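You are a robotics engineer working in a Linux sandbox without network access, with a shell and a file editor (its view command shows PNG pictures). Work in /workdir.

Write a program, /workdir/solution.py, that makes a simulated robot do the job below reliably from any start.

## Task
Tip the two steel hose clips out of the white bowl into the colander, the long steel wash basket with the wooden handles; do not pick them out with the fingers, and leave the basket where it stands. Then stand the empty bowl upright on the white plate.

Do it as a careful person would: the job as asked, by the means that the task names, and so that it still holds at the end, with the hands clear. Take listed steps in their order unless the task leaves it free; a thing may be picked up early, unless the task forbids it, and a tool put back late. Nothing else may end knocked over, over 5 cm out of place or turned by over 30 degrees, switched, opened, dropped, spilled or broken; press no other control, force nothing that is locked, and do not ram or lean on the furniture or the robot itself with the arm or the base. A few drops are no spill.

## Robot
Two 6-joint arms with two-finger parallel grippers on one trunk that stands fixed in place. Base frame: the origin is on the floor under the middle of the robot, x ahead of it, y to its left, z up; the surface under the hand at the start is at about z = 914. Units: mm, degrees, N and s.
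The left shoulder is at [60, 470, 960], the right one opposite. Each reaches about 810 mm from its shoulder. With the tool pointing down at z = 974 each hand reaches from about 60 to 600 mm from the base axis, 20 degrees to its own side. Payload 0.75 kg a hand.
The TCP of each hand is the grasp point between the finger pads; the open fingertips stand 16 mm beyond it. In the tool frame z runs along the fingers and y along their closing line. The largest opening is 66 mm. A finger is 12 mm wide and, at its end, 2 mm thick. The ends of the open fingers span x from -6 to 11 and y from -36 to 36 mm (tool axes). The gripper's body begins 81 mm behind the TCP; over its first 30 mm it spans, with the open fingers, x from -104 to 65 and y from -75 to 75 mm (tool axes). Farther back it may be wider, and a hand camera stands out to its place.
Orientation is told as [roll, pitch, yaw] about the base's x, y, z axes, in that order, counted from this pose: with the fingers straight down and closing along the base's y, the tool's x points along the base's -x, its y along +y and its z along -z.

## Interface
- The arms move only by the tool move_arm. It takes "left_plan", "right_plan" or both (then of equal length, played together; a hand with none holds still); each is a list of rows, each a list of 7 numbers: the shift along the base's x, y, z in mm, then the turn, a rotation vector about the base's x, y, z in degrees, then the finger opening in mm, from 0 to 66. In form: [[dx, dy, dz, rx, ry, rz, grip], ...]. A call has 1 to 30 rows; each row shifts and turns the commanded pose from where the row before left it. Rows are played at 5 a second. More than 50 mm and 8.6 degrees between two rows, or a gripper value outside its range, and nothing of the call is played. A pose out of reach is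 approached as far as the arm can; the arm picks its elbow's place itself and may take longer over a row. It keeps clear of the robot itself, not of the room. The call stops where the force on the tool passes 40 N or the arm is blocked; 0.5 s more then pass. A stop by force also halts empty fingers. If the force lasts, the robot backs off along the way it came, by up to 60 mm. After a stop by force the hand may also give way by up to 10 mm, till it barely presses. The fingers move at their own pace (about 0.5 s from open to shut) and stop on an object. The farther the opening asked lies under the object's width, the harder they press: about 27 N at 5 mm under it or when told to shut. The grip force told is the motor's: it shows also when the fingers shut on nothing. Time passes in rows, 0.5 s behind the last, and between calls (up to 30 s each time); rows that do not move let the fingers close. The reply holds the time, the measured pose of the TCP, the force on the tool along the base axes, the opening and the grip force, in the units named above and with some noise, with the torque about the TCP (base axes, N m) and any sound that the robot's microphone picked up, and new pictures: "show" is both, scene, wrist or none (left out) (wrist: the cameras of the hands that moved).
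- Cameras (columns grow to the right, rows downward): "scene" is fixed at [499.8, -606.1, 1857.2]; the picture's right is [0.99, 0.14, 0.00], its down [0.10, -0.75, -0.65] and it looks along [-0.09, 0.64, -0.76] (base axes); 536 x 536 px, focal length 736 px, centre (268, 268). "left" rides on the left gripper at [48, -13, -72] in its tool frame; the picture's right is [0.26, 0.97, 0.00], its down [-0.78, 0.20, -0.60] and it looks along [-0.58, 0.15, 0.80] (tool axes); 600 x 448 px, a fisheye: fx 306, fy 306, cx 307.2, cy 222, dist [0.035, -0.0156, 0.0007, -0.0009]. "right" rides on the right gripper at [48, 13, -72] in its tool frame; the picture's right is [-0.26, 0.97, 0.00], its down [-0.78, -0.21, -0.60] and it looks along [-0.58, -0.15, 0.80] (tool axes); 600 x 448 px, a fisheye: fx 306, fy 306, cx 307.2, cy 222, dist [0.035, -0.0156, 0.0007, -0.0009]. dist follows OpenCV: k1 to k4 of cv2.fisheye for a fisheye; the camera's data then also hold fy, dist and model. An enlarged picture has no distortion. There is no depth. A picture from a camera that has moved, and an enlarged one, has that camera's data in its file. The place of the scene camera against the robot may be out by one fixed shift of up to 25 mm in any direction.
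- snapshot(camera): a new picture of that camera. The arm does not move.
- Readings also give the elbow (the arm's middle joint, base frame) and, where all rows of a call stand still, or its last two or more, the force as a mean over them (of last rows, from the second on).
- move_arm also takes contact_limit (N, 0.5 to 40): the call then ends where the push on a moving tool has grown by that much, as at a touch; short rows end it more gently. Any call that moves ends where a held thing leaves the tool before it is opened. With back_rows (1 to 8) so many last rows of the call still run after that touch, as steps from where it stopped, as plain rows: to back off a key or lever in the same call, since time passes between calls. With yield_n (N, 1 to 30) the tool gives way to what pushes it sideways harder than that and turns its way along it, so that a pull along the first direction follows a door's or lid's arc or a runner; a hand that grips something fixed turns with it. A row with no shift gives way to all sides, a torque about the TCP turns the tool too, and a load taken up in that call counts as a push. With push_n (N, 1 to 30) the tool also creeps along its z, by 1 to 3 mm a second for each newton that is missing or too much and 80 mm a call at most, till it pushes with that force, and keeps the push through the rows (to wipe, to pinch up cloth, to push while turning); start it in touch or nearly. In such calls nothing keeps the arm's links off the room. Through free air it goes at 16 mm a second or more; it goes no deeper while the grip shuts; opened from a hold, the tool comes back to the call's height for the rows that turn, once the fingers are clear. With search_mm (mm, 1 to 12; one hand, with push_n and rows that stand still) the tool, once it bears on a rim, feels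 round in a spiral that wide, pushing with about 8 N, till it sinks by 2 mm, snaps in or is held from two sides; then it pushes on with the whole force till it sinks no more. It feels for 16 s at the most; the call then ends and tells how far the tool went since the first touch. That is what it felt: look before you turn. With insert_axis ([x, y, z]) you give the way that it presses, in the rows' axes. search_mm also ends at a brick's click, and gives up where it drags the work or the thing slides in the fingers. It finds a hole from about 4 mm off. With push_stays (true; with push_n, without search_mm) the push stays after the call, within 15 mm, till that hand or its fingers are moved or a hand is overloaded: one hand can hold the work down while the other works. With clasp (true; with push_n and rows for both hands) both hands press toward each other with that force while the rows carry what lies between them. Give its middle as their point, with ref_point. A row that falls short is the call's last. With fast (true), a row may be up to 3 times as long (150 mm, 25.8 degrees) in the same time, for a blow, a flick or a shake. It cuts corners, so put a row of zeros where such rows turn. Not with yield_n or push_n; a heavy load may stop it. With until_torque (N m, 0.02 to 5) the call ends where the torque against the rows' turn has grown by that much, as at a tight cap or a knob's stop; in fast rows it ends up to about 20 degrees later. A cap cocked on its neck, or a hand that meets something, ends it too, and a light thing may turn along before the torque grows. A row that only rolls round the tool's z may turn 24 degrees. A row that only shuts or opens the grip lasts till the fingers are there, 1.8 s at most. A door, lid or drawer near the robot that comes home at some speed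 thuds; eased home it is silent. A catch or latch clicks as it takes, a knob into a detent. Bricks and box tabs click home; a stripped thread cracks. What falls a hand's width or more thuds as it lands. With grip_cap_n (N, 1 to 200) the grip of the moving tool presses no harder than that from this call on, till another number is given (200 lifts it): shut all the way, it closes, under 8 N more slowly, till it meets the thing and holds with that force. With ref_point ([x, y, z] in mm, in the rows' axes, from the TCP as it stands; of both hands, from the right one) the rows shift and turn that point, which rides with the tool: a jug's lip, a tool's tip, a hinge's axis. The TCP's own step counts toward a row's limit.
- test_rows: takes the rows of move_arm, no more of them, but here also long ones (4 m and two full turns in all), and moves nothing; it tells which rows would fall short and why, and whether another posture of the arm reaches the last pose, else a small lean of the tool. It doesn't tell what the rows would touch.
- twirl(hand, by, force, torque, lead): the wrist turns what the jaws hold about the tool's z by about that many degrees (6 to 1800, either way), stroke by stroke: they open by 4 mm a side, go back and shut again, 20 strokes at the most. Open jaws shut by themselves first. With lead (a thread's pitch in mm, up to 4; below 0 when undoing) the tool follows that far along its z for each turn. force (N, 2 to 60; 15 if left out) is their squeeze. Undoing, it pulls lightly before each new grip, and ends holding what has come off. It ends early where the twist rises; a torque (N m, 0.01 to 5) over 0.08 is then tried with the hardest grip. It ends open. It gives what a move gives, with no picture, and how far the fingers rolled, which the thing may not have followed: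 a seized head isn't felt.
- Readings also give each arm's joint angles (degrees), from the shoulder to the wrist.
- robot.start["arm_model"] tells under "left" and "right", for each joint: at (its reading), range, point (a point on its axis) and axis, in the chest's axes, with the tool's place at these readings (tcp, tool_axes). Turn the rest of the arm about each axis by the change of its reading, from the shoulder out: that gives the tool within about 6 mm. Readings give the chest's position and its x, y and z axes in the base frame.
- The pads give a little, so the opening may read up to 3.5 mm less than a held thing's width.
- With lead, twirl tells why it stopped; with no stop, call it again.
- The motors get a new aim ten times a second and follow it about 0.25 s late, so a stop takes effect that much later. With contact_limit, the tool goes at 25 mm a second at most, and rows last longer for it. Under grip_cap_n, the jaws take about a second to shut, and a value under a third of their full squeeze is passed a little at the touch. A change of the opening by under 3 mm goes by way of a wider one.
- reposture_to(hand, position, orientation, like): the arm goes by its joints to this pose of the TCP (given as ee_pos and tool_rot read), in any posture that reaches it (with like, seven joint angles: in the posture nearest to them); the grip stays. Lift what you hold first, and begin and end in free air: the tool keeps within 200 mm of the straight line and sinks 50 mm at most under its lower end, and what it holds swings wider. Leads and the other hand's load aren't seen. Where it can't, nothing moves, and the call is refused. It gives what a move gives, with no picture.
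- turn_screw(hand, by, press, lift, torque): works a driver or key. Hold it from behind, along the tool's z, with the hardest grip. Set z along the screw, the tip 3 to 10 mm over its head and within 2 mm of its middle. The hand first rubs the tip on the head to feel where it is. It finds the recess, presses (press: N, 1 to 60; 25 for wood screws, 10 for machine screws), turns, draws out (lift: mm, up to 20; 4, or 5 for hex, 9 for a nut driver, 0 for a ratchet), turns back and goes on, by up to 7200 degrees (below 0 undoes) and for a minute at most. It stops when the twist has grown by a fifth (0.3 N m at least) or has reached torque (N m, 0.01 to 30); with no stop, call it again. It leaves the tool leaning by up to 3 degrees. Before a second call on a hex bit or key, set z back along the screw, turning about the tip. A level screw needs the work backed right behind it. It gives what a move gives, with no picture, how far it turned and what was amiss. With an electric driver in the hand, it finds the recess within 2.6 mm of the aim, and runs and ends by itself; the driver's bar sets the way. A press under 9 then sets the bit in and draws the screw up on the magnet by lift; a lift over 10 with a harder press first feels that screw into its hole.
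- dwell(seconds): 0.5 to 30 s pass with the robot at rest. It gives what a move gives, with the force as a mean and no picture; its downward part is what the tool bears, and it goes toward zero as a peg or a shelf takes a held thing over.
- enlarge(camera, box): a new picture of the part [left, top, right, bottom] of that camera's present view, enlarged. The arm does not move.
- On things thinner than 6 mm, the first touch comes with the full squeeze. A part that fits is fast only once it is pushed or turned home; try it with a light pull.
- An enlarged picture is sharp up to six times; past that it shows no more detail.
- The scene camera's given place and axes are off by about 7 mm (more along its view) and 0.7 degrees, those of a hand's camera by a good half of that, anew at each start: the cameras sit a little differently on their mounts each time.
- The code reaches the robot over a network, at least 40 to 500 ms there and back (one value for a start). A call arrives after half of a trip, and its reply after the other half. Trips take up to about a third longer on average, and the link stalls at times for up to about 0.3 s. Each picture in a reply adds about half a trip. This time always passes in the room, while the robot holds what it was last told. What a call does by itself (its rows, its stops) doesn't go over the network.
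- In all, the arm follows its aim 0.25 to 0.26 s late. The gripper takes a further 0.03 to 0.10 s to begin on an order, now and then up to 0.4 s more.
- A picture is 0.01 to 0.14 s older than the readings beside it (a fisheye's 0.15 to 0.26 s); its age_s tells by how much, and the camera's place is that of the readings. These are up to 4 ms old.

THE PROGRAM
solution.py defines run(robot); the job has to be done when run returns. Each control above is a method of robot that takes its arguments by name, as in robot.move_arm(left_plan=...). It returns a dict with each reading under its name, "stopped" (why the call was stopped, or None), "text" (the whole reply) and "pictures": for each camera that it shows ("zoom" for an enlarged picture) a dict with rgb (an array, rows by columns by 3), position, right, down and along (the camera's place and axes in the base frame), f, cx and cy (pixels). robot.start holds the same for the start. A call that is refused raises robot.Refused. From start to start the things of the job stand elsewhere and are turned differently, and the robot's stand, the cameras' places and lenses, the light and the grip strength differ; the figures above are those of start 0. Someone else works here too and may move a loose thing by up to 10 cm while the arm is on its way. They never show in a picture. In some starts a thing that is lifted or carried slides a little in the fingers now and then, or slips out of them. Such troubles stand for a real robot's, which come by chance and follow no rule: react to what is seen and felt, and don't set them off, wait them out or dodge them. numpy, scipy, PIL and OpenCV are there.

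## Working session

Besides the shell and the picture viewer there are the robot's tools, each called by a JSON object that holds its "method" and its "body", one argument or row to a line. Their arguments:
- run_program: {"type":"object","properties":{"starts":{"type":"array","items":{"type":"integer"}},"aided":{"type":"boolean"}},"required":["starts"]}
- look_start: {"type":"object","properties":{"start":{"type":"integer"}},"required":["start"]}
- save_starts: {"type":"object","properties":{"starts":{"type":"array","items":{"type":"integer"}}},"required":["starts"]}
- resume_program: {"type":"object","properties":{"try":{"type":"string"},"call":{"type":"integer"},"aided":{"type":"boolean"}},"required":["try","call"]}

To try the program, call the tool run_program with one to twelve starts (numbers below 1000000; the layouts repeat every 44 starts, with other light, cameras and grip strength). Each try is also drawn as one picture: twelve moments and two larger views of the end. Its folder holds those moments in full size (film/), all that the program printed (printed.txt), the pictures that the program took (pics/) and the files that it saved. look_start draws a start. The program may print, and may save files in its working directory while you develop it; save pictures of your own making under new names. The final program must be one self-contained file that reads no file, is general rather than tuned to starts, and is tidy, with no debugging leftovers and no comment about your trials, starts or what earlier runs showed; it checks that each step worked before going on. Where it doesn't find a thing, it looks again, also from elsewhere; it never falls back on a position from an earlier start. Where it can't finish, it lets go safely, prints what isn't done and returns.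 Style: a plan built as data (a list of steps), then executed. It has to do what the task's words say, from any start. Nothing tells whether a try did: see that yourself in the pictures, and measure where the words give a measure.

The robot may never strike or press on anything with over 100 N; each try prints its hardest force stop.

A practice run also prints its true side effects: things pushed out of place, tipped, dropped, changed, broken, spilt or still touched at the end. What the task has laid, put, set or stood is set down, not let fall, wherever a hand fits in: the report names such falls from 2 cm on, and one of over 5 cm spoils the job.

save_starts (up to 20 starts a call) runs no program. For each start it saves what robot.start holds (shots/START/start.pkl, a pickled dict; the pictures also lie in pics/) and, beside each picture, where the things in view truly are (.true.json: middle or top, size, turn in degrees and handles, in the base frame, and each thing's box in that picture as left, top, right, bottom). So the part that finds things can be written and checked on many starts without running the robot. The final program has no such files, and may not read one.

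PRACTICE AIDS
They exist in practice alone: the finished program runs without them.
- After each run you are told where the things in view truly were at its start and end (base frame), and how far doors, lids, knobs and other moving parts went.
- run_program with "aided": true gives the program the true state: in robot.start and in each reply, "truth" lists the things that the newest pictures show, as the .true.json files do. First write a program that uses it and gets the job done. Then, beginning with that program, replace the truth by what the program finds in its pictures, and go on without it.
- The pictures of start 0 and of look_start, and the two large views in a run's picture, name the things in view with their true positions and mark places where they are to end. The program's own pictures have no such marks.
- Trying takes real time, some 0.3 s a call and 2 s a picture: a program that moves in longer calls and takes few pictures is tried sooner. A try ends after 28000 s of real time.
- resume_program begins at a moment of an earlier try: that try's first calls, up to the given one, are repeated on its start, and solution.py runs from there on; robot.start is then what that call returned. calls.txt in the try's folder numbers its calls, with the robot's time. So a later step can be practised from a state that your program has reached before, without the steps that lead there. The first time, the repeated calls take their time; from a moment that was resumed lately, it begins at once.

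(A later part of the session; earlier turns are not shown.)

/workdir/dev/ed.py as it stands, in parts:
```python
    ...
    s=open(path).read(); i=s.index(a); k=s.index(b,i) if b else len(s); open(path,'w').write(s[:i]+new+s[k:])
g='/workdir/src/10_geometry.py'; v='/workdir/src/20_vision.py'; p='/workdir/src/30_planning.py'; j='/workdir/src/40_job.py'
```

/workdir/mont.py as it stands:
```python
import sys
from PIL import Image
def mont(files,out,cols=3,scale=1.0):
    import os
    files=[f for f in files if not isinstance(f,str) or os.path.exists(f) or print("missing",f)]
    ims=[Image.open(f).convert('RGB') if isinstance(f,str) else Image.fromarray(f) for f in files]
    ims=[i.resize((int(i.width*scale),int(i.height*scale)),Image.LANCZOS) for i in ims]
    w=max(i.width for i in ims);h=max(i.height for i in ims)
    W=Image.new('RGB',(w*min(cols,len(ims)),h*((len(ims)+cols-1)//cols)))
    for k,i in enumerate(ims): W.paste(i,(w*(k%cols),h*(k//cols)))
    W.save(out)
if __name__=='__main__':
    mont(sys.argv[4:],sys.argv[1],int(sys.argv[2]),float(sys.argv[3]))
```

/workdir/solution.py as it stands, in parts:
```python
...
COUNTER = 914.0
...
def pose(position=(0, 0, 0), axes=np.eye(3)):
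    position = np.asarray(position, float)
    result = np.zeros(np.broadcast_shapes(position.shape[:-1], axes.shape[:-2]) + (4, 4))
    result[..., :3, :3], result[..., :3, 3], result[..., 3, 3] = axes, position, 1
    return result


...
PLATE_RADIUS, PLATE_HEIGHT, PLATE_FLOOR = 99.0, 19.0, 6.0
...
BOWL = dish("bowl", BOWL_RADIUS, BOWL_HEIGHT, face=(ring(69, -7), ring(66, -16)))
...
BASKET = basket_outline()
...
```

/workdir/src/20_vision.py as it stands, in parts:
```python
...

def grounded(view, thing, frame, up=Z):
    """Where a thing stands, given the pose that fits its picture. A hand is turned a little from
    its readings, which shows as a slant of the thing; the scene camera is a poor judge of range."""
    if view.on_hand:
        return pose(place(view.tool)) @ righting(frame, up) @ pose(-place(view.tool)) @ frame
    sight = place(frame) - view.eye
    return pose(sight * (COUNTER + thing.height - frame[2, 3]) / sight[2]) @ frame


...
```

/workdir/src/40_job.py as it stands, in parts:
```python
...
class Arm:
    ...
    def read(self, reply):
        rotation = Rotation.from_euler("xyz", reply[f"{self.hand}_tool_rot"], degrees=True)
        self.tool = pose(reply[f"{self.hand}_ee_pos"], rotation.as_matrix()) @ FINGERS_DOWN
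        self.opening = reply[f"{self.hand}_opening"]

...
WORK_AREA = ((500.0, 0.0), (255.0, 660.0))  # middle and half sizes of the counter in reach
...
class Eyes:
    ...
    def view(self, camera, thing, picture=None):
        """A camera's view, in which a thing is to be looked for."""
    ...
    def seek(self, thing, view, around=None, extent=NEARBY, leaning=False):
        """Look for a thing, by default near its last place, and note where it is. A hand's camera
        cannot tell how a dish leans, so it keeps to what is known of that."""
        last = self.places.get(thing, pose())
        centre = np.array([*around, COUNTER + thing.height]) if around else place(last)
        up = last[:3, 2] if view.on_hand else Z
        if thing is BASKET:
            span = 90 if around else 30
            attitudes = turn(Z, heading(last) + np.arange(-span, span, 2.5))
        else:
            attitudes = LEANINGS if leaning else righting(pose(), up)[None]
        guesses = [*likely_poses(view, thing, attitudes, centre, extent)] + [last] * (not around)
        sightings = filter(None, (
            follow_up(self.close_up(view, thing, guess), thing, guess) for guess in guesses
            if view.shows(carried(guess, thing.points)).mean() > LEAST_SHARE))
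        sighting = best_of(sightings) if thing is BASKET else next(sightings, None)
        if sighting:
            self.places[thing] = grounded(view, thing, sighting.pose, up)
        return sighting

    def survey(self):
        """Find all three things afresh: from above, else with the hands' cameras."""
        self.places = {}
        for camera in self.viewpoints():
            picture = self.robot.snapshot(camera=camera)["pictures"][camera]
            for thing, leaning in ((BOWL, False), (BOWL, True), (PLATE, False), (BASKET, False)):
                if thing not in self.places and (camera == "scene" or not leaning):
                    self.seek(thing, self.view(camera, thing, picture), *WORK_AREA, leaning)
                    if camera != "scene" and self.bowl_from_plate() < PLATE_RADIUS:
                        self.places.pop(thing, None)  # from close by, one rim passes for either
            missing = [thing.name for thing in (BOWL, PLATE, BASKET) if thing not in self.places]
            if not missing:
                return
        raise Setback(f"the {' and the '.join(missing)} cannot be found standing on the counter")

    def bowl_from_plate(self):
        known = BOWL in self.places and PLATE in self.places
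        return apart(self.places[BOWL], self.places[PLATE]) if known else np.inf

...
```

{"method": "run_program", "body": {
  "starts": [5001,5102,5203,5304,5405,5506,5607,5708,5809,5910,6011,6112]
}}

```text
start 5001: the program ran to its end; ended at 135 s after 77 calls; force stops 0; side effects: none; picture: runs/022_start5001/film.png
truly, at the start (base frame, mm): cereal bowl middle [570.0, -50.0, 948.0], turned -90.0 degrees; colander middle [570.0, -230.0, 963.0], turned 0.0 degrees; hose clip middle [568.0, -63.0, 930.0], turned -89.0 degrees; hose clip middle [572.0, -37.0, 930.0], turned -89.0 degrees; plate top [469.0, 202.0, 920.0], turned 96.0 degrees; side plate middle [469.0, 202.0, 924.0], turned 96.0 degrees
truly, at the end (base frame, mm): cereal bowl middle [468.0, 202.0, 954.0], turned -74.0 degrees; colander middle [570.0, -230.0, 963.0], turned 0.0 degrees; hose clip middle [481.0, -236.0, 923.0], turned -160.0 degrees; hose clip middle [505.0, -223.0, 923.0], turned -160.0 degrees; plate top [469.0, 202.0, 920.0], turned 96.0 degrees; side plate middle [469.0, 202.0, 924.0], turned 96.0 degrees
truly, parts that move: cloth drawer slides from 0 (shut) to 380 (open) mm: 0 at the start, 0 to 0 on the way, 0 at the end; tool drawer slides from 0 (shut) to 380 (open) mm: 0 at the start, 0 to 0 on the way, 0 at the end; dishwasher start button slides from 0 (shut) to 3 (open) mm: -0 at the start, -0 to -0 on the way, -0 at the end
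Done.

start 5102: the program ran to its end; ended at 106 s after 51 calls; force stops 0; side effects: none; picture: runs/022_start5102/film.png
truly, at the start (base frame, mm): cereal bowl middle [470.0, 100.0, 948.0], turned -90.0 degrees; colander middle [454.0, -139.0, 963.0], turned -5.0 degrees; hose clip middle [468.0, 87.0, 930.0], turned -89.0 degrees; hose clip middle [472.0, 113.0, 930.0], turned -89.0 degrees; plate top [415.0, 323.0, 920.0], turned -8.0 degrees; side plate middle [415.0, 323.0, 924.0], turned -8.0 degrees; wood screw middle [595.0, -550.0, 968.0], slid to 0.0 (shut 0.0, open 24.0); sponge middle [585.0, 410.0, 930.0]; timber cleat middle [595.0, -550.0, 933.0], turned -90.0 degrees; spoon middle [605.0, -365.0, 923.0], turned -2.0 degrees; microfibre cloth middle [610.0, 663.0, 917.0], its own corners [[498.0, 775.0, 917.0], [497.0, 552.0, 917.0], [721.0, 550.0, 918.0], [723.0, 775.0, 918.0]], 100% lying open
truly, at the end (base frame, mm): cereal bowl middle [414.0, 328.0, 954.0], turned -99.0 degrees; colander middle [454.0, -139.0, 963.0], turned -5.0 degrees; hose clip middle [399.0, -146.0, 923.0], turned -1.0 degrees; hose clip middle [372.0, -150.0, 923.0], turned -1.0 degrees; plate top [415.0, 323.0, 920.0], turned -8.0 degrees; side plate middle [415.0, 323.0, 924.0], turned -8.0 degrees; wood screw middle [595.0, -550.0, 968.0], slid to 0.0 (shut 0.0, open 24.0); sponge middle [585.0, 410.0, 930.0]; timber cleat middle [595.0, -550.0, 933.0], turned -90.0 degrees; spoon middle [605.0, -365.0, 923.0], turned -2.0 degrees; microfibre cloth middle [610.0, 663.0, 917.0], its own corners [[498.0, 775.0, 917.0], [497.0, 552.0, 917.0], [721.0, 550.0, 918.0], [723.0, 775.0, 918.0]], 100% lying open
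truly, parts that move: wood screw slides from 0 (shut) to 24 (open) mm: 0 at the start, 0 to 0 on the way, 0 at the end; cloth drawer slides from 0 (shut) to 380 (open) mm: 0 at the start, 0 to 0 on the way, 0 at the end; tool drawer slides from 0 (shut) to 380 (open) mm: 0 at the start, 0 to 0 on the way, 0 at the end; dishwasher start button slides from 0 (shut) to 3 (open) mm: -0 at the start, -0 to -0 on the way, -0 at the end
Done.

start 5203: the program ran to its end; ended at 183 s after 92 calls; force stops 0; side effects: none; picture: runs/022_start5203/film.png
truly, at the start (base frame, mm): cereal bowl middle [520.0, 0.0, 948.0], turned -90.0 degrees; colander middle [490.0, -288.0, 963.0], turned 4.0 degrees; hose clip middle [518.0, -13.0, 930.0], turned -89.0 degrees; hose clip middle [522.0, 13.0, 930.0], turned -89.0 degrees; plate top [390.0, 241.0, 920.0], turned -6.0 degrees; side plate middle [390.0, 241.0, 924.0], turned -6.0 degrees; wood screw middle [645.0, -650.0, 968.0], slid to 0.0 (shut 0.0, open 24.0); sponge middle [635.0, 310.0, 930.0]; microfibre cloth middle [660.0, 563.0, 917.0], its own corners [[548.0, 675.0, 917.0], [547.0, 452.0, 917.0], [771.0, 450.0, 918.0], [773.0, 675.0, 918.0]], 100% lying open; timber cleat middle [645.0, -650.0, 933.0], turned -90.0 degrees
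truly, at the end (base frame, mm): cereal bowl middle [411.0, 245.0, 954.0], turned -85.0 degrees; colander middle [490.0, -288.0, 963.0], turned 4.0 degrees; hose clip middle [503.0, -271.0, 923.0], turned -174.0 degrees; hose clip middle [529.0, -264.0, 923.0], turned -174.0 degrees; plate top [390.0, 241.0, 920.0], turned -6.0 degrees; side plate middle [390.0, 241.0, 924.0], turned -6.0 degrees; sponge middle [635.0, 310.0, 930.0]; wood screw middle [645.0, -650.0, 968.0], slid to 0.0 (shut 0.0, open 24.0); microfibre cloth middle [660.0, 563.0, 917.0], its own corners [[548.0, 675.0, 917.0], [547.0, 452.0, 917.0], [771.0, 450.0, 918.0], [773.0, 675.0, 918.0]], 100% lying open
truly, parts that move: wood screw slides from 0 (shut) to 24 (open) mm: 0 at the start, 0 to 0 on the way, 0 at the end; cloth drawer slides from 0 (shut) to 380 (open) mm: 0 at the start, 0 to 0 on the way, 0 at the end; tool drawer slides from 0 (shut) to 380 (open) mm: 0 at the start, 0 to 0 on the way, 0 at the end
Setback: the bowl has moved.
Done.

start 5304: the program ran to its end; ended at 103 s after 51 calls; force stops 0; side effects: none; picture: runs/022_start5304/film.png
truly, at the start (base frame, mm): cereal bowl middle [470.0, 150.0, 948.0], turned -90.0 degrees; colander middle [447.0, -91.0, 963.0], turned 165.0 degrees; hose clip middle [468.0, 137.0, 930.0], turned -89.0 degrees; hose clip middle [472.0, 163.0, 930.0], turned -89.0 degrees; plate top [358.0, 380.0, 920.0], turned -148.0 degrees; side plate middle [358.0, 380.0, 924.0], turned -148.0 degrees; wood screw middle [595.0, -500.0, 968.0], slid to 0.0 (shut 0.0, open 24.0); sponge middle [585.0, 460.0, 930.0]; timber cleat middle [595.0, -500.0, 933.0], turned -90.0 degrees; cross screwdriver middle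 [545.0, -750.0, 929.0], turned -86.0 degrees; spoon middle [605.0, -315.0, 923.0], turned -2.0 degrees
truly, at the end (base frame, mm): cereal bowl middle [360.0, 386.0, 954.0], turned -114.0 degrees; colander middle [447.0, -91.0, 963.0], turned 165.0 degrees; hose clip middle [424.0, -21.0, 923.0], turned 48.0 degrees; hose clip middle [409.0, -44.0, 923.0], turned 48.0 degrees; plate top [358.0, 380.0, 920.0], turned -148.0 degrees; side plate middle [358.0, 380.0, 924.0], turned -148.0 degrees; wood screw middle [595.0, -500.0, 968.0], slid to 0.0 (shut 0.0, open 24.0); sponge middle [585.0, 460.0, 930.0]; timber cleat middle [595.0, -500.0, 933.0], turned -90.0 degrees; cross screwdriver middle [545.0, -750.0, 929.0], turned -86.0 degrees; spoon middle [605.0, -315.0, 923.0], turned -2.0 degrees
truly, parts that move: wood screw slides from 0 (shut) to 24 (open) mm: 0 at the start, 0 to 0 on the way, 0 at the end; cloth drawer slides from 0 (shut) to 380 (open) mm: 0 at the start, 0 to 0 on the way, 0 at the end; tool drawer slides from 0 (shut) to 380 (open) mm: 0 at the start, 0 to 0 on the way, 0 at the end
Done.

start 5405: the program ran to its end; ended at 104 s after 51 calls; force stops 0; side effects: none; picture: runs/022_start5405/film.png
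truly, at the start (base frame, mm): cereal bowl middle [520.0, 150.0, 948.0], turned -90.0 degrees; colander middle [491.0, -141.0, 963.0], turned 180.0 degrees; hose clip middle [518.0, 137.0, 930.0], turned -89.0 degrees; hose clip middle [522.0, 163.0, 930.0], turned -89.0 degrees; plate top [455.0, 411.0, 920.0], turned -86.0 degrees; side plate middle [455.0, 411.0, 924.0], turned -86.0 degrees; wood screw middle [645.0, -500.0, 968.0], slid to 0.0 (shut 0.0, open 24.0); sponge middle [635.0, 460.0, 930.0]; timber cleat middle [645.0, -500.0, 933.0], turned -90.0 degrees
truly, at the end (base frame, mm): cereal bowl middle [455.0, 412.0, 954.0], turned -80.0 degrees; colander middle [491.0, -141.0, 963.0], turned 180.0 degrees; hose clip middle [388.0, -133.0, 923.0], turned -40.0 degrees; hose clip middle [365.0, -118.0, 923.0], turned -40.0 degrees; plate top [455.0, 411.0, 920.0], turned -86.0 degrees; side plate middle [455.0, 411.0, 924.0], turned -86.0 degrees; wood screw middle [645.0, -500.0, 968.0], slid to 0.0 (shut 0.0, open 24.0); sponge middle [635.0, 460.0, 930.0]; timber cleat middle [645.0, -500.0, 933.0], turned -90.0 degrees
truly, parts that move: wood screw slides from 0 (shut) to 24 (open) mm: 0 at the start, 0 to 0 on the way, 0 at the end; cloth drawer slides from 0 (shut) to 380 (open) mm: 0 at the start, 0 to 0 on the way, 0 at the end; tool drawer slides from 0 (shut) to 380 (open) mm: 0 at the start, 0 to 0 on the way, 0 at the end; dishwasher start button slides from 0 (shut) to 3 (open) mm: -0 at the start, -0 to -0 on the way, -0 at the end
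Done.

start 5506: the program ran to its end; ended at 88 s after 50 calls; force stops 0; side effects: none; picture: runs/022_start5506/film.png
truly, at the start (base frame, mm): cereal bowl middle [470.0, 100.0, 948.0], turned -90.0 degrees; colander middle [470.0, -80.0, 963.0], turned 0.0 degrees; hose clip middle [468.0, 87.0, 930.0], turned -89.0 degrees; hose clip middle [472.0, 113.0, 930.0], turned -89.0 degrees; plate top [363.0, 353.0, 920.0], turned 164.0 degrees; side plate middle [363.0, 353.0, 924.0], turned 164.0 degrees; wood screw middle [595.0, -550.0, 968.0], slid to 0.0 (shut 0.0, open 24.0); sponge middle [585.0, 410.0, 930.0]; timber cleat middle [595.0, -550.0, 933.0], turned -90.0 degrees; spoon middle [605.0, -365.0, 923.0], turned -2.0 degrees; microfibre cloth middle [610.0, 663.0, 917.0], its own corners [[498.0, 775.0, 917.0], [497.0, 552.0, 917.0], [721.0, 550.0, 918.0], [723.0, 775.0, 918.0]], 100% lying open
truly, at the end (base frame, mm): cereal bowl middle [356.0, 352.0, 954.0], turned -108.0 degrees; colander middle [470.0, -80.0, 963.0], turned 0.0 degrees; hose clip middle [385.0, -91.0, 923.0], turned -79.0 degrees; hose clip middle [376.0, -66.0, 923.0], turned -79.0 degrees; plate top [363.0, 353.0, 920.0], turned 164.0 degrees; side plate middle [363.0, 353.0, 924.0], turned 164.0 degrees; wood screw middle [595.0, -550.0, 968.0], slid to 0.0 (shut 0.0, open 24.0); sponge middle [585.0, 410.0, 930.0]; timber cleat middle [595.0, -550.0, 933.0], turned -90.0 degrees; spoon middle [605.0, -365.0, 923.0], turned -2.0 degrees; microfibre cloth middle [610.0, 663.0, 917.0], its own corners [[498.0, 775.0, 917.0], [497.0, 552.0, 917.0], [721.0, 550.0, 918.0], [723.0, 775.0, 918.0]], 100% lying open
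truly, parts that move: wood screw slides from 0 (shut) to 24 (open) mm: 0 at the start, 0 to 0 on the way, 0 at the end; cloth drawer slides from 0 (shut) to 380 (open) mm: 0 at the start, 0 to 0 on the way, 0 at the end; tool drawer slides from 0 (shut) to 380 (open) mm: 0 at the start, 0 to 0 on the way, 0 at the end
Done.

start 5607: the program ran to its end; ended at 103 s after 50 calls; force stops 0; side effects: none; picture: runs/022_start5607/film.png
truly, at the start (base frame, mm): cereal bowl middle [470.0, 150.0, 948.0], turned -90.0 degrees; colander middle [459.0, -33.0, 963.0], turned -179.0 degrees; hose clip middle [468.0, 137.0, 930.0], turned -89.0 degrees; hose clip middle [472.0, 163.0, 930.0], turned -89.0 degrees; plate top [336.0, 376.0, 920.0], turned 91.0 degrees; side plate middle [336.0, 376.0, 924.0], turned 91.0 degrees; wood screw middle [595.0, -500.0, 968.0], slid to 0.0 (shut 0.0, open 24.0); sponge middle [585.0, 460.0, 930.0]; timber cleat middle [595.0, -500.0, 933.0], turned -90.0 degrees; cross screwdriver middle [545.0, -750.0, 929.0], turned -86.0 degrees; spoon middle [605.0, -315.0, 923.0], turned -2.0 degrees
truly, at the end (base frame, mm): cereal bowl middle [336.0, 375.0, 954.0], turned -115.0 degrees; colander middle [459.0, -33.0, 963.0], turned -179.0 degrees; hose clip middle [431.0, -46.0, 923.0], turned -1.0 degrees; hose clip middle [404.0, -49.0, 923.0], turned -1.0 degrees; plate top [336.0, 376.0, 920.0], turned 91.0 degrees; side plate middle [336.0, 376.0, 924.0], turned 91.0 degrees; wood screw middle [595.0, -500.0, 968.0], slid to 0.0 (shut 0.0, open 24.0); sponge middle [585.0, 460.0, 930.0]; timber cleat middle [595.0, -500.0, 933.0], turned -90.0 degrees; cross screwdriver middle [545.0, -750.0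, 929.0], turned -86.0 degrees; spoon middle [605.0, -315.0, 923.0], turned -2.0 degrees
truly, parts that move: wood screw slides from 0 (shut) to 24 (open) mm: 0 at the start, 0 to 0 on the way, 0 at the end; cloth drawer slides from 0 (shut) to 380 (open) mm: 0 at the start, 0 to 0 on the way, 0 at the end; tool drawer slides from 0 (shut) to 380 (open) mm: 0 at the start, 0 to 0 on the way, 0 at the end
Done.

start 5708: the program ran to its end; ended at 88 s after 50 calls; force stops 0; side effects: none; picture: runs/022_start5708/film.png
truly, at the start (base frame, mm): cereal bowl middle [470.0, 150.0, 948.0], turned -90.0 degrees; colander middle [470.0, -30.0, 963.0], turned 0.0 degrees; hose clip middle [468.0, 137.0, 930.0], turned -89.0 degrees; hose clip middle [472.0, 163.0, 930.0], turned -89.0 degrees; plate top [325.0, 349.0, 920.0], turned 178.0 degrees; side plate middle [325.0, 349.0, 924.0], turned 178.0 degrees; wood screw middle [595.0, -500.0, 968.0], slid to 0.0 (shut 0.0, open 24.0); sponge middle [585.0, 460.0, 930.0]; timber cleat middle [595.0, -500.0, 933.0], turned -90.0 degrees; cross screwdriver middle [545.0, -750.0, 929.0], turned -86.0 degrees; spoon middle [605.0, -315.0, 923.0], turned -2.0 degrees
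truly, at the end (base frame, mm): cereal bowl middle [321.0, 352.0, 954.0], turned -121.0 degrees; colander middle [470.0, -30.0, 963.0], turned 0.0 degrees; hose clip middle [416.0, -34.0, 923.0], turned -67.0 degrees; hose clip middle [402.0, -11.0, 923.0], turned -67.0 degrees; plate top [325.0, 349.0, 920.0], turned 177.0 degrees; side plate middle [325.0, 349.0, 924.0], turned 177.0 degrees; wood screw middle [595.0, -500.0, 968.0], slid to 0.0 (shut 0.0, open 24.0); sponge middle [585.0, 460.0, 930.0]; timber cleat middle [595.0, -500.0, 933.0], turned -90.0 degrees; cross screwdriver middle [545.0, -750.0, 929.0], turned -86.0 degrees; spoon middle [605.0, -315.0, 923.0], turned -2.0 degrees
truly, parts that move: wood screw slides from 0 (shut) to 24 (open) mm: 0 at the start, 0 to 0 on the way, 0 at the end; tool drawer slides from 0 (shut) to 380 (open) mm: 0 at the start, 0 to 0 on the way, 0 at the end
Done.

start 5809: the program ran to its end; ended at 164 s after 74 calls; force stops 0; side effects: none; picture: runs/022_start5809/film.png
truly, at the start (base frame, mm): cereal bowl middle [620.0, 0.0, 948.0], turned -90.0 degrees; colander middle [594.0, -239.0, 963.0], turned -163.0 degrees; hose clip middle [618.0, -13.0, 930.0], turned -89.0 degrees; hose clip middle [622.0, 13.0, 930.0], turned -89.0 degrees; plate top [531.0, 274.0, 920.0], turned -101.0 degrees; side plate middle [531.0, 274.0, 924.0], turned -101.0 degrees
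truly, at the end (base frame, mm): cereal bowl middle [534.0, 279.0, 954.0], turned -45.0 degrees; colander middle [594.0, -239.0, 963.0], turned -163.0 degrees; hose clip middle [546.0, -300.0, 924.0], turned 37.0 degrees; hose clip middle [522.0, -313.0, 924.0], turned 37.0 degrees; plate top [531.0, 274.0, 920.0], turned -101.0 degrees; side plate middle [531.0, 274.0, 924.0], turned -101.0 degrees
truly, parts that move: cloth drawer slides from 0 (shut) to 380 (open) mm: 0 at the start, 0 to 0 on the way, 0 at the end; tool drawer slides from 0 (shut) to 380 (open) mm: 0 at the start, 0 to 0 on the way, 0 at the end; dishwasher start button slides from 0 (shut) to 3 (open) mm: -0 at the start, -0 to -0 on the way, -0 at the end
Done.

start 5910: the program ran to its end; ended at 99 s after 50 calls; force stops 0; side effects: none; picture: runs/022_start5910/film.png
truly, at the start (base frame, mm): cereal bowl middle [470.0, 100.0, 948.0], turned -90.0 degrees; colander middle [432.0, -156.0, 963.0], turned -10.0 degrees; hose clip middle [468.0, 87.0, 930.0], turned -89.0 degrees; hose clip middle [472.0, 113.0, 930.0], turned -89.0 degrees; plate top [407.0, 342.0, 920.0], turned -80.0 degrees; side plate middle [407.0, 342.0, 924.0], turned -80.0 degrees; wood screw middle [595.0, -550.0, 968.0], slid to 0.0 (shut 0.0, open 24.0); sponge middle [585.0, 410.0, 930.0]; timber cleat middle [595.0, -550.0, 933.0], turned -90.0 degrees; spoon middle [605.0, -365.0, 923.0], turned -2.0 degrees; microfibre cloth middle [610.0, 663.0, 917.0], its own corners [[498.0, 775.0, 917.0], [497.0, 552.0, 917.0], [721.0, 550.0, 918.0], [723.0, 775.0, 918.0]], 100% lying open
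truly, at the end (base frame, mm): cereal bowl middle [409.0, 339.0, 954.0], turned -92.0 degrees; colander middle [432.0, -156.0, 963.0], turned -10.0 degrees; hose clip middle [398.0, -157.0, 923.0], turned -22.0 degrees; hose clip middle [371.0, -151.0, 923.0], turned -22.0 degrees; plate top [407.0, 342.0, 920.0], turned -80.0 degrees; side plate middle [407.0, 342.0, 924.0], turned -80.0 degrees; wood screw middle [595.0, -550.0, 968.0], slid to 0.0 (shut 0.0, open 24.0); sponge middle [585.0, 410.0, 930.0]; timber cleat middle [595.0, -550.0, 933.0], turned -90.0 degrees; spoon middle [605.0, -365.0, 923.0], turned -2.0 degrees; microfibre cloth middle [610.0, 663.0, 917.0], its own corners [[498.0, 775.0, 917.0], [497.0, 552.0, 917.0], [721.0, 550.0, 918.0], [723.0, 775.0, 918.0]], 100% lying open
truly, parts that move: wood screw slides from 0 (shut) to 24 (open) mm: 0 at the start, 0 to 0 on the way, 0 at the end; cloth drawer slides from 0 (shut) to 380 (open) mm: 0 at the start, 0 to 0 on the way, 0 at the end; tool drawer slides from 0 (shut) to 380 (open) mm: 0 at the start, 0 to 0 on the way, 0 at the end
Done.

start 6011: the program ran to its end; ended at 109 s after 51 calls; force stops 0; side effects: none; picture: runs/022_start6011/film.png
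truly, at the start (base frame, mm): cereal bowl middle [520.0, 150.0, 948.0], turned -90.0 degrees; colander middle [520.0, -30.0, 963.0], turned 0.0 degrees; hose clip middle [518.0, 137.0, 930.0], turned -89.0 degrees; hose clip middle [522.0, 163.0, 930.0], turned -89.0 degrees; plate top [475.0, 347.0, 920.0], turned 89.0 degrees; side plate middle [475.0, 347.0, 924.0], turned 89.0 degrees; wood screw middle [645.0, -500.0, 968.0], slid to 0.0 (shut 0.0, open 24.0); sponge middle [635.0, 460.0, 930.0]; timber cleat middle [645.0, -500.0, 933.0], turned -90.0 degrees
truly, at the end (base frame, mm): cereal bowl middle [477.0, 344.0, 954.0], turned -90.0 degrees; colander middle [520.0, -30.0, 963.0], turned 0.0 degrees; hose clip middle [459.0, -37.0, 923.0], turned 12.0 degrees; hose clip middle [434.0, -47.0, 923.0], turned 12.0 degrees; plate top [475.0, 347.0, 920.0], turned 89.0 degrees; side plate middle [475.0, 347.0, 924.0], turned 89.0 degrees; wood screw middle [645.0, -500.0, 968.0], slid to 0.0 (shut 0.0, open 24.0); sponge middle [635.0, 460.0, 930.0]; timber cleat middle [645.0, -500.0, 933.0], turned -90.0 degrees
truly, parts that move: wood screw slides from 0 (shut) to 24 (open) mm: 0 at the start, 0 to 0 on the way, 0 at the end; cloth drawer slides from 0 (shut) to 380 (open) mm: 0 at the start, 0 to 0 on the way, 0 at the end; tool drawer slides from 0 (shut) to 380 (open) mm: 0 at the start, 0 to 0 on the way, 0 at the end; dishwasher start button slides from 0 (shut) to 3 (open) mm: -0 at the start, -0 to -0 on the way, -0 at the end
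Done.

start 6112: the program ran to its end; ended at 111 s after 52 calls; force stops 0; side effects: none; picture: runs/022_start6112/film.png
truly, at the start (base frame, mm): cereal bowl middle [520.0, 150.0, 948.0], turned -90.0 degrees; colander middle [529.0, -81.0, 963.0], turned 180.0 degrees; hose clip middle [518.0, 137.0, 930.0], turned -89.0 degrees; hose clip middle [522.0, 163.0, 930.0], turned -89.0 degrees; plate top [410.0, 419.0, 920.0], turned -168.0 degrees; side plate middle [410.0, 419.0, 924.0], turned -168.0 degrees; wood screw middle [645.0, -500.0, 968.0], slid to 0.0 (shut 0.0, open 24.0); sponge middle [635.0, 460.0, 930.0]; timber cleat middle [645.0, -500.0, 933.0], turned -90.0 degrees
truly, at the end (base frame, mm): cereal bowl middle [409.0, 419.0, 954.0], turned -99.0 degrees; colander middle [529.0, -81.0, 963.0], turned 180.0 degrees; hose clip middle [469.0, -80.0, 923.0], turned 1.0 degrees; hose clip middle [443.0, -85.0, 923.0], turned 1.0 degrees; plate top [410.0, 419.0, 920.0], turned -168.0 degrees; side plate middle [410.0, 419.0, 924.0], turned -168.0 degrees; wood screw middle [645.0, -500.0, 968.0], slid to 0.0 (shut 0.0, open 24.0); sponge middle [635.0, 460.0, 930.0]; timber cleat middle [645.0, -500.0, 933.0], turned -90.0 degrees
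truly, parts that move: wood screw slides from 0 (shut) to 24 (open) mm: 0 at the start, 0 to 0 on the way, 0 at the end; cloth drawer slides from 0 (shut) to 380 (open) mm: 0 at the start, 0 to 0 on the way, 0 at the end; tool drawer slides from 0 (shut) to 380 (open) mm: 0 at the start, 0 to 0 on the way, 0 at the end; dishwasher start button slides from 0 (shut) to 3 (open) mm: -0 at the start, -0 to -0 on the way, -0 at the end
Done.
```

View /workdir/runs/022_start5203/film.png

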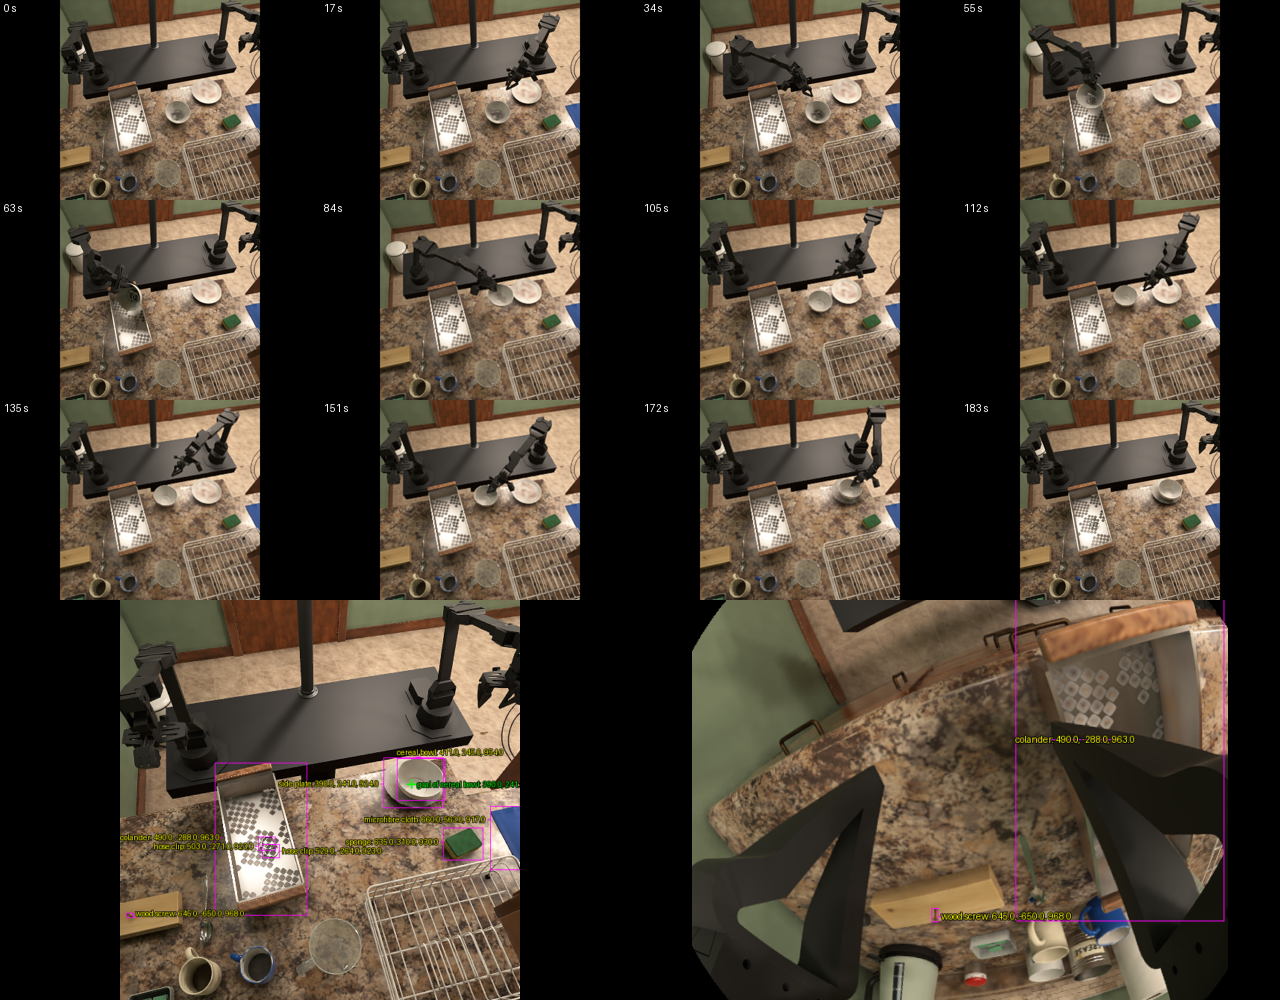

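```bash
cd /workdir && python mont.py m022.png 4 0.6 $(for d in runs/022_start*; do ls $d/film/11_*.png | head -1; done); cat build.sh; cat dev/tail.py
```

```text
#!/bin/bash
# usage: build.sh [dev|final]
cd /workdir; python - <<'P'
import glob
open('dev/sol.py','w').write("\n\n\n".join(open(f).read().strip("\n") for f in sorted(glob.glob('src/[0-9]*.py')))+"\n")
P
[ "$1" = dev ] && cat dev/sol.py dev/tail.py > solution.py
[ "$1" = final ] && cp dev/sol.py solution.py
true


# ---- development logging
_run = run
def run(robot):
    import time, pickle
    np.set_printoptions(precision=0, suppress=True, linewidth=250)
    log = open('log.txt', 'w'); G = globals(); S = {'T': {}, 'n': 0, 'clock': 0}
    def L(*a): print(*a, file=log, flush=True)
    G['print'] = (lambda P: (lambda *a, **k: (P(*a, **k), k or P('PRINT', *a, file=log, flush=True))))(print)
    def note(r):
        for t in r.get('truth', []) or []: S['T'][t['name']] = t
        if r.get('truth'): S['clips'] = [t['centre'] for t in r['truth'] if t['name'] == 'hose clip']
        S['clock'] = r.get('clock', S['clock'])
    note(robot.start)
    class Proxy:
        start, Refused = robot.start, robot.Refused
        def __getattr__(self, name):
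            def call(**kw):
                r = getattr(robot, name)(**kw); note(r); S['n'] += 1
                if name == 'move_arm':
                    h = 'left' if 'left_plan' in kw else 'right'; S['r'] = r
                    if r['stopped'] or r.get('heard'): L('   !', S['n'], r['stopped'], r.get('heard'))
                return r
            return call
    N = {BOWL: 'cereal bowl', PLATE: 'side plate', BASKET: 'colander'}
    def wrap(owner, name, after=None, before=None):
        f = owner[name] if isinstance(owner, dict) else getattr(owner, name)
        def g(*a, **k):
            if before: before(*a, **k)
            r = f(*a, **k)
            if after: after(r, *a, **k)
            return r
        owner.__setitem__(name, g) if isinstance(owner, dict) else setattr(owner, name, g)
    def played(r, arm, path, *a, **k):
        q = posture(arm.hand, arm.tool); t = S['T'].get('cereal bowl')
        L('  mv', S['n'], arm.hand[0], place(arm.tool), 'e', change(path[-1], arm.tool)[:3], 'q', np.array(q[:4]), 'F %.0f' % np.linalg.norm(S['r'][arm.hand + '_ft_force']), 'op', arm.opening, *(['B', np.array(t['centre']), t['tilt']] if t else []))
    wrap(Arm, 'play', played)
    def fitted(r, view, thing, *a):
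        S['fit'] = r
        if a[1][0][0] == 7: L('  betw', S['n'], (np.linalg.inv(a[0]) @ r.pose)[:3, 3], 'sl %.0f sup %.2f sh %.2f' % (slant(r.pose, a[0][:3, 2]), r.support, r.share))
    wrap(G, 'fit', fitted)
    def followed(r, view, thing, guess, leaning=False):
        s = S['fit']; g = grounded(view, thing, s.pose, guess[:3,2]); t = S['T'].get(N[thing])
        L('  see', S['n'], thing.name, 'wrist' if view.on_hand else 'scene', 'OK' if r else 'no', place(g), 'z %.0f sl %.0f sup %.2f sh %.2f' % (s.pose[2, 3] - COUNTER - thing.height, slant(s.pose), s.support, s.share), looks_right(view, thing, s.pose), *(['err', place(g)[:2] - t['centre'][:2]] if t else []), *(['yaw %.1f' % heading(g)] if thing is BASKET else []))
    wrap(G, 'follow_up', followed)
    def heldp(r, view, guess):
        L('  held', S['n'], *([None] if r is None else (place(np.linalg.inv(guess) @ r), (np.linalg.inv(guess) @ r)[:2, 2] * 57, 'tilt %.0f' % slant(view.tool @ r))))
    wrap(G, 'held_pose', heldp)
    def tipped_(r, job, hand, pour, start, end, pace):
        b = S['T'].get('colander'); w = S['T'].get('cereal bowl')
        if b and w:
            B = np.linalg.inv(pose(b['centre']) @ turn(Z, (b['yaw'] + 90) % 180 - 90))
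            L('  tip', end, 'bowl', carried(B, np.array([w['centre']]))[0], 'outlet', 100 * (B @ pour.level)[:2, :3] @ np.cross(pour.axis, Z), 'clips', *(carried(B, np.array(S['clips'])) if S.get('clips') else []))
    wrap(Job, 'tip', tipped_)
    wrap(G, 'mount_error', lambda r, *a: L('  mount', r))
    wrap(G, 'clutter', lambda r, *a: L('  clutter', S['n'], round(100*r)))
    wrap(G, 'make_plan', lambda r, *a: L('PLAN', [(s.action, *[x if not isinstance(x, np.ndarray) else place(x) for x in s.arguments]) for s in r]))
    for n in 'survey calibrate grasp lift pour stand_on_plate stand_on_counter put_aside release'.split():
        wrap(Job, n, before=lambda *a, n=n: L(n.upper(), S['clock']))
    t0 = time.time()
    _run(Proxy())
    L('END', S['clock'], 'real %.0f' % (time.time() - t0))
```

View /workdir/m022.png

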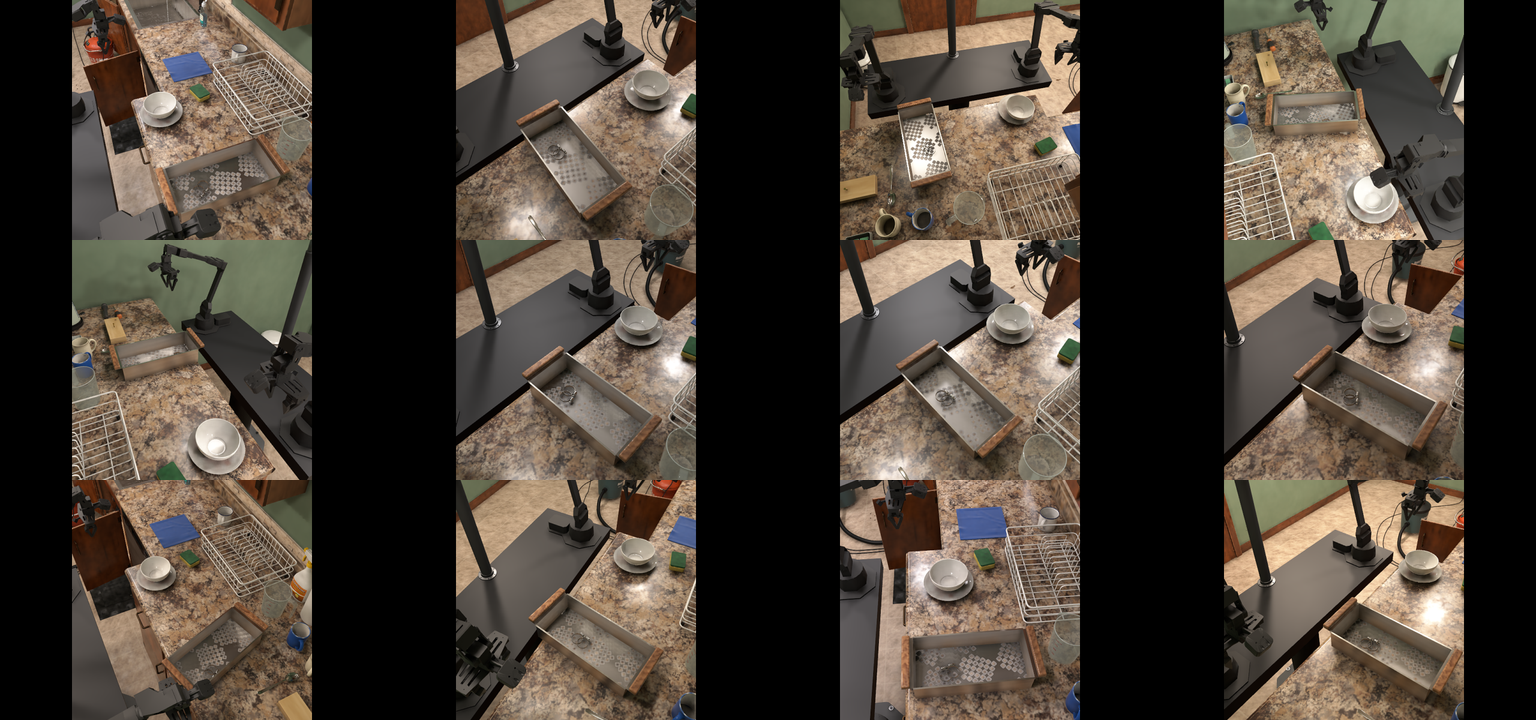

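```bash
cd /workdir && cp -r src src_bak4 && cp solution.py solution_v1.py.bak && python - <<'E'
def sub(f,a,b):
    s=open(f).read(); assert s.count(a)==1,(f,a,s.count(a)); open(f,'w').write(s.replace(a,b))
V,J='src/20_vision.py','src/40_job.py'
sub(V,"def grounded(view, thing, frame, up=Z):","def grounded(view, thing, frame, up=Z, floor=0.0):")
sub(V,"pose(sight * (COUNTER + thing.height - frame[2, 3]) / sight[2])","pose(sight * (COUNTER + floor + thing.height - frame[2, 3]) / sight[2])")
sub(J,"""            self.places[thing] = grounded(view, thing, sighting.pose, up)
        return sighting
""","""            self.places[thing] = grounded(view, thing, sighting.pose, up)
            if thing is BOWL and self.bowl_from_plate() < PLATE_RADIUS:
                self.places[thing] = grounded(view, thing, sighting.pose, up, PLATE_FLOOR)
        return sighting

    def discover(self, thing, view, leaning):
        \"\"\"Look for a thing all over the counter, minding that the bowl may stand on the plate.\"\"\"
        found = self.seek(thing, view, *WORK_AREA, leaning)
        if found and thing is not BASKET and self.bowl_from_plate() < PLATE_RADIUS:
            if view.on_hand:
                del self.places[thing]  # from close by, one rim passes for either
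            else:
                self.seek(BOWL, self.view("scene", BOWL))  # it stands higher than was assumed
""")
sub(J,"""                    self.seek(thing, self.view(camera, thing, picture), *WORK_AREA, leaning)
                    if camera != "scene" and self.bowl_from_plate() < PLATE_RADIUS:
                        self.places.pop(thing, None)  # from close by, one rim passes for either
""","""                    self.discover(thing, self.view(camera, thing, picture), leaning)
""")
E
./build.sh final && diff solution_v1.py.bak solution.py; awk 'length>100' solution.py | wc -l; python -c "import ast;ast.parse(open('/workdir/solution.py').read())"; grep -il "slipped\|firm hold" runs/01[2-9]_*/printed.txt
```

```text
377c377
< def grounded(view, thing, frame, up=Z):
---
> def grounded(view, thing, frame, up=Z, floor=0.0):
383c383
<     return pose(sight * (COUNTER + thing.height - frame[2, 3]) / sight[2]) @ frame
---
>     return pose(sight * (COUNTER + floor + thing.height - frame[2, 3]) / sight[2]) @ frame
828a829,830
>             if thing is BOWL and self.bowl_from_plate() < PLATE_RADIUS:
>                 self.places[thing] = grounded(view, thing, sighting.pose, up, PLATE_FLOOR)
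830a833,841
>     def discover(self, thing, view, leaning):
>         """Look for a thing all over the counter, minding that the bowl may stand on the plate."""
>         found = self.seek(thing, view, *WORK_AREA, leaning)
>         if found and thing is not BASKET and self.bowl_from_plate() < PLATE_RADIUS:
>             if view.on_hand:
>                 del self.places[thing]  # from close by, one rim passes for either
>             else:
>                 self.seek(BOWL, self.view("scene", BOWL))  # it stands higher than was assumed
> 
838,840c849
<                     self.seek(thing, self.view(camera, thing, picture), *WORK_AREA, leaning)
<                     if camera != "scene" and self.bowl_from_plate() < PLATE_RADIUS:
<                         self.places.pop(thing, None)  # from close by, one rim passes for either
---
>                     self.discover(thing, self.view(camera, thing, picture), leaning)
0
runs/012_start11/printed.txt
runs/013_start99/printed.txt
runs/015_start135/printed.txt
runs/016_start176/printed.txt
runs/017_start193/printed.txt
```

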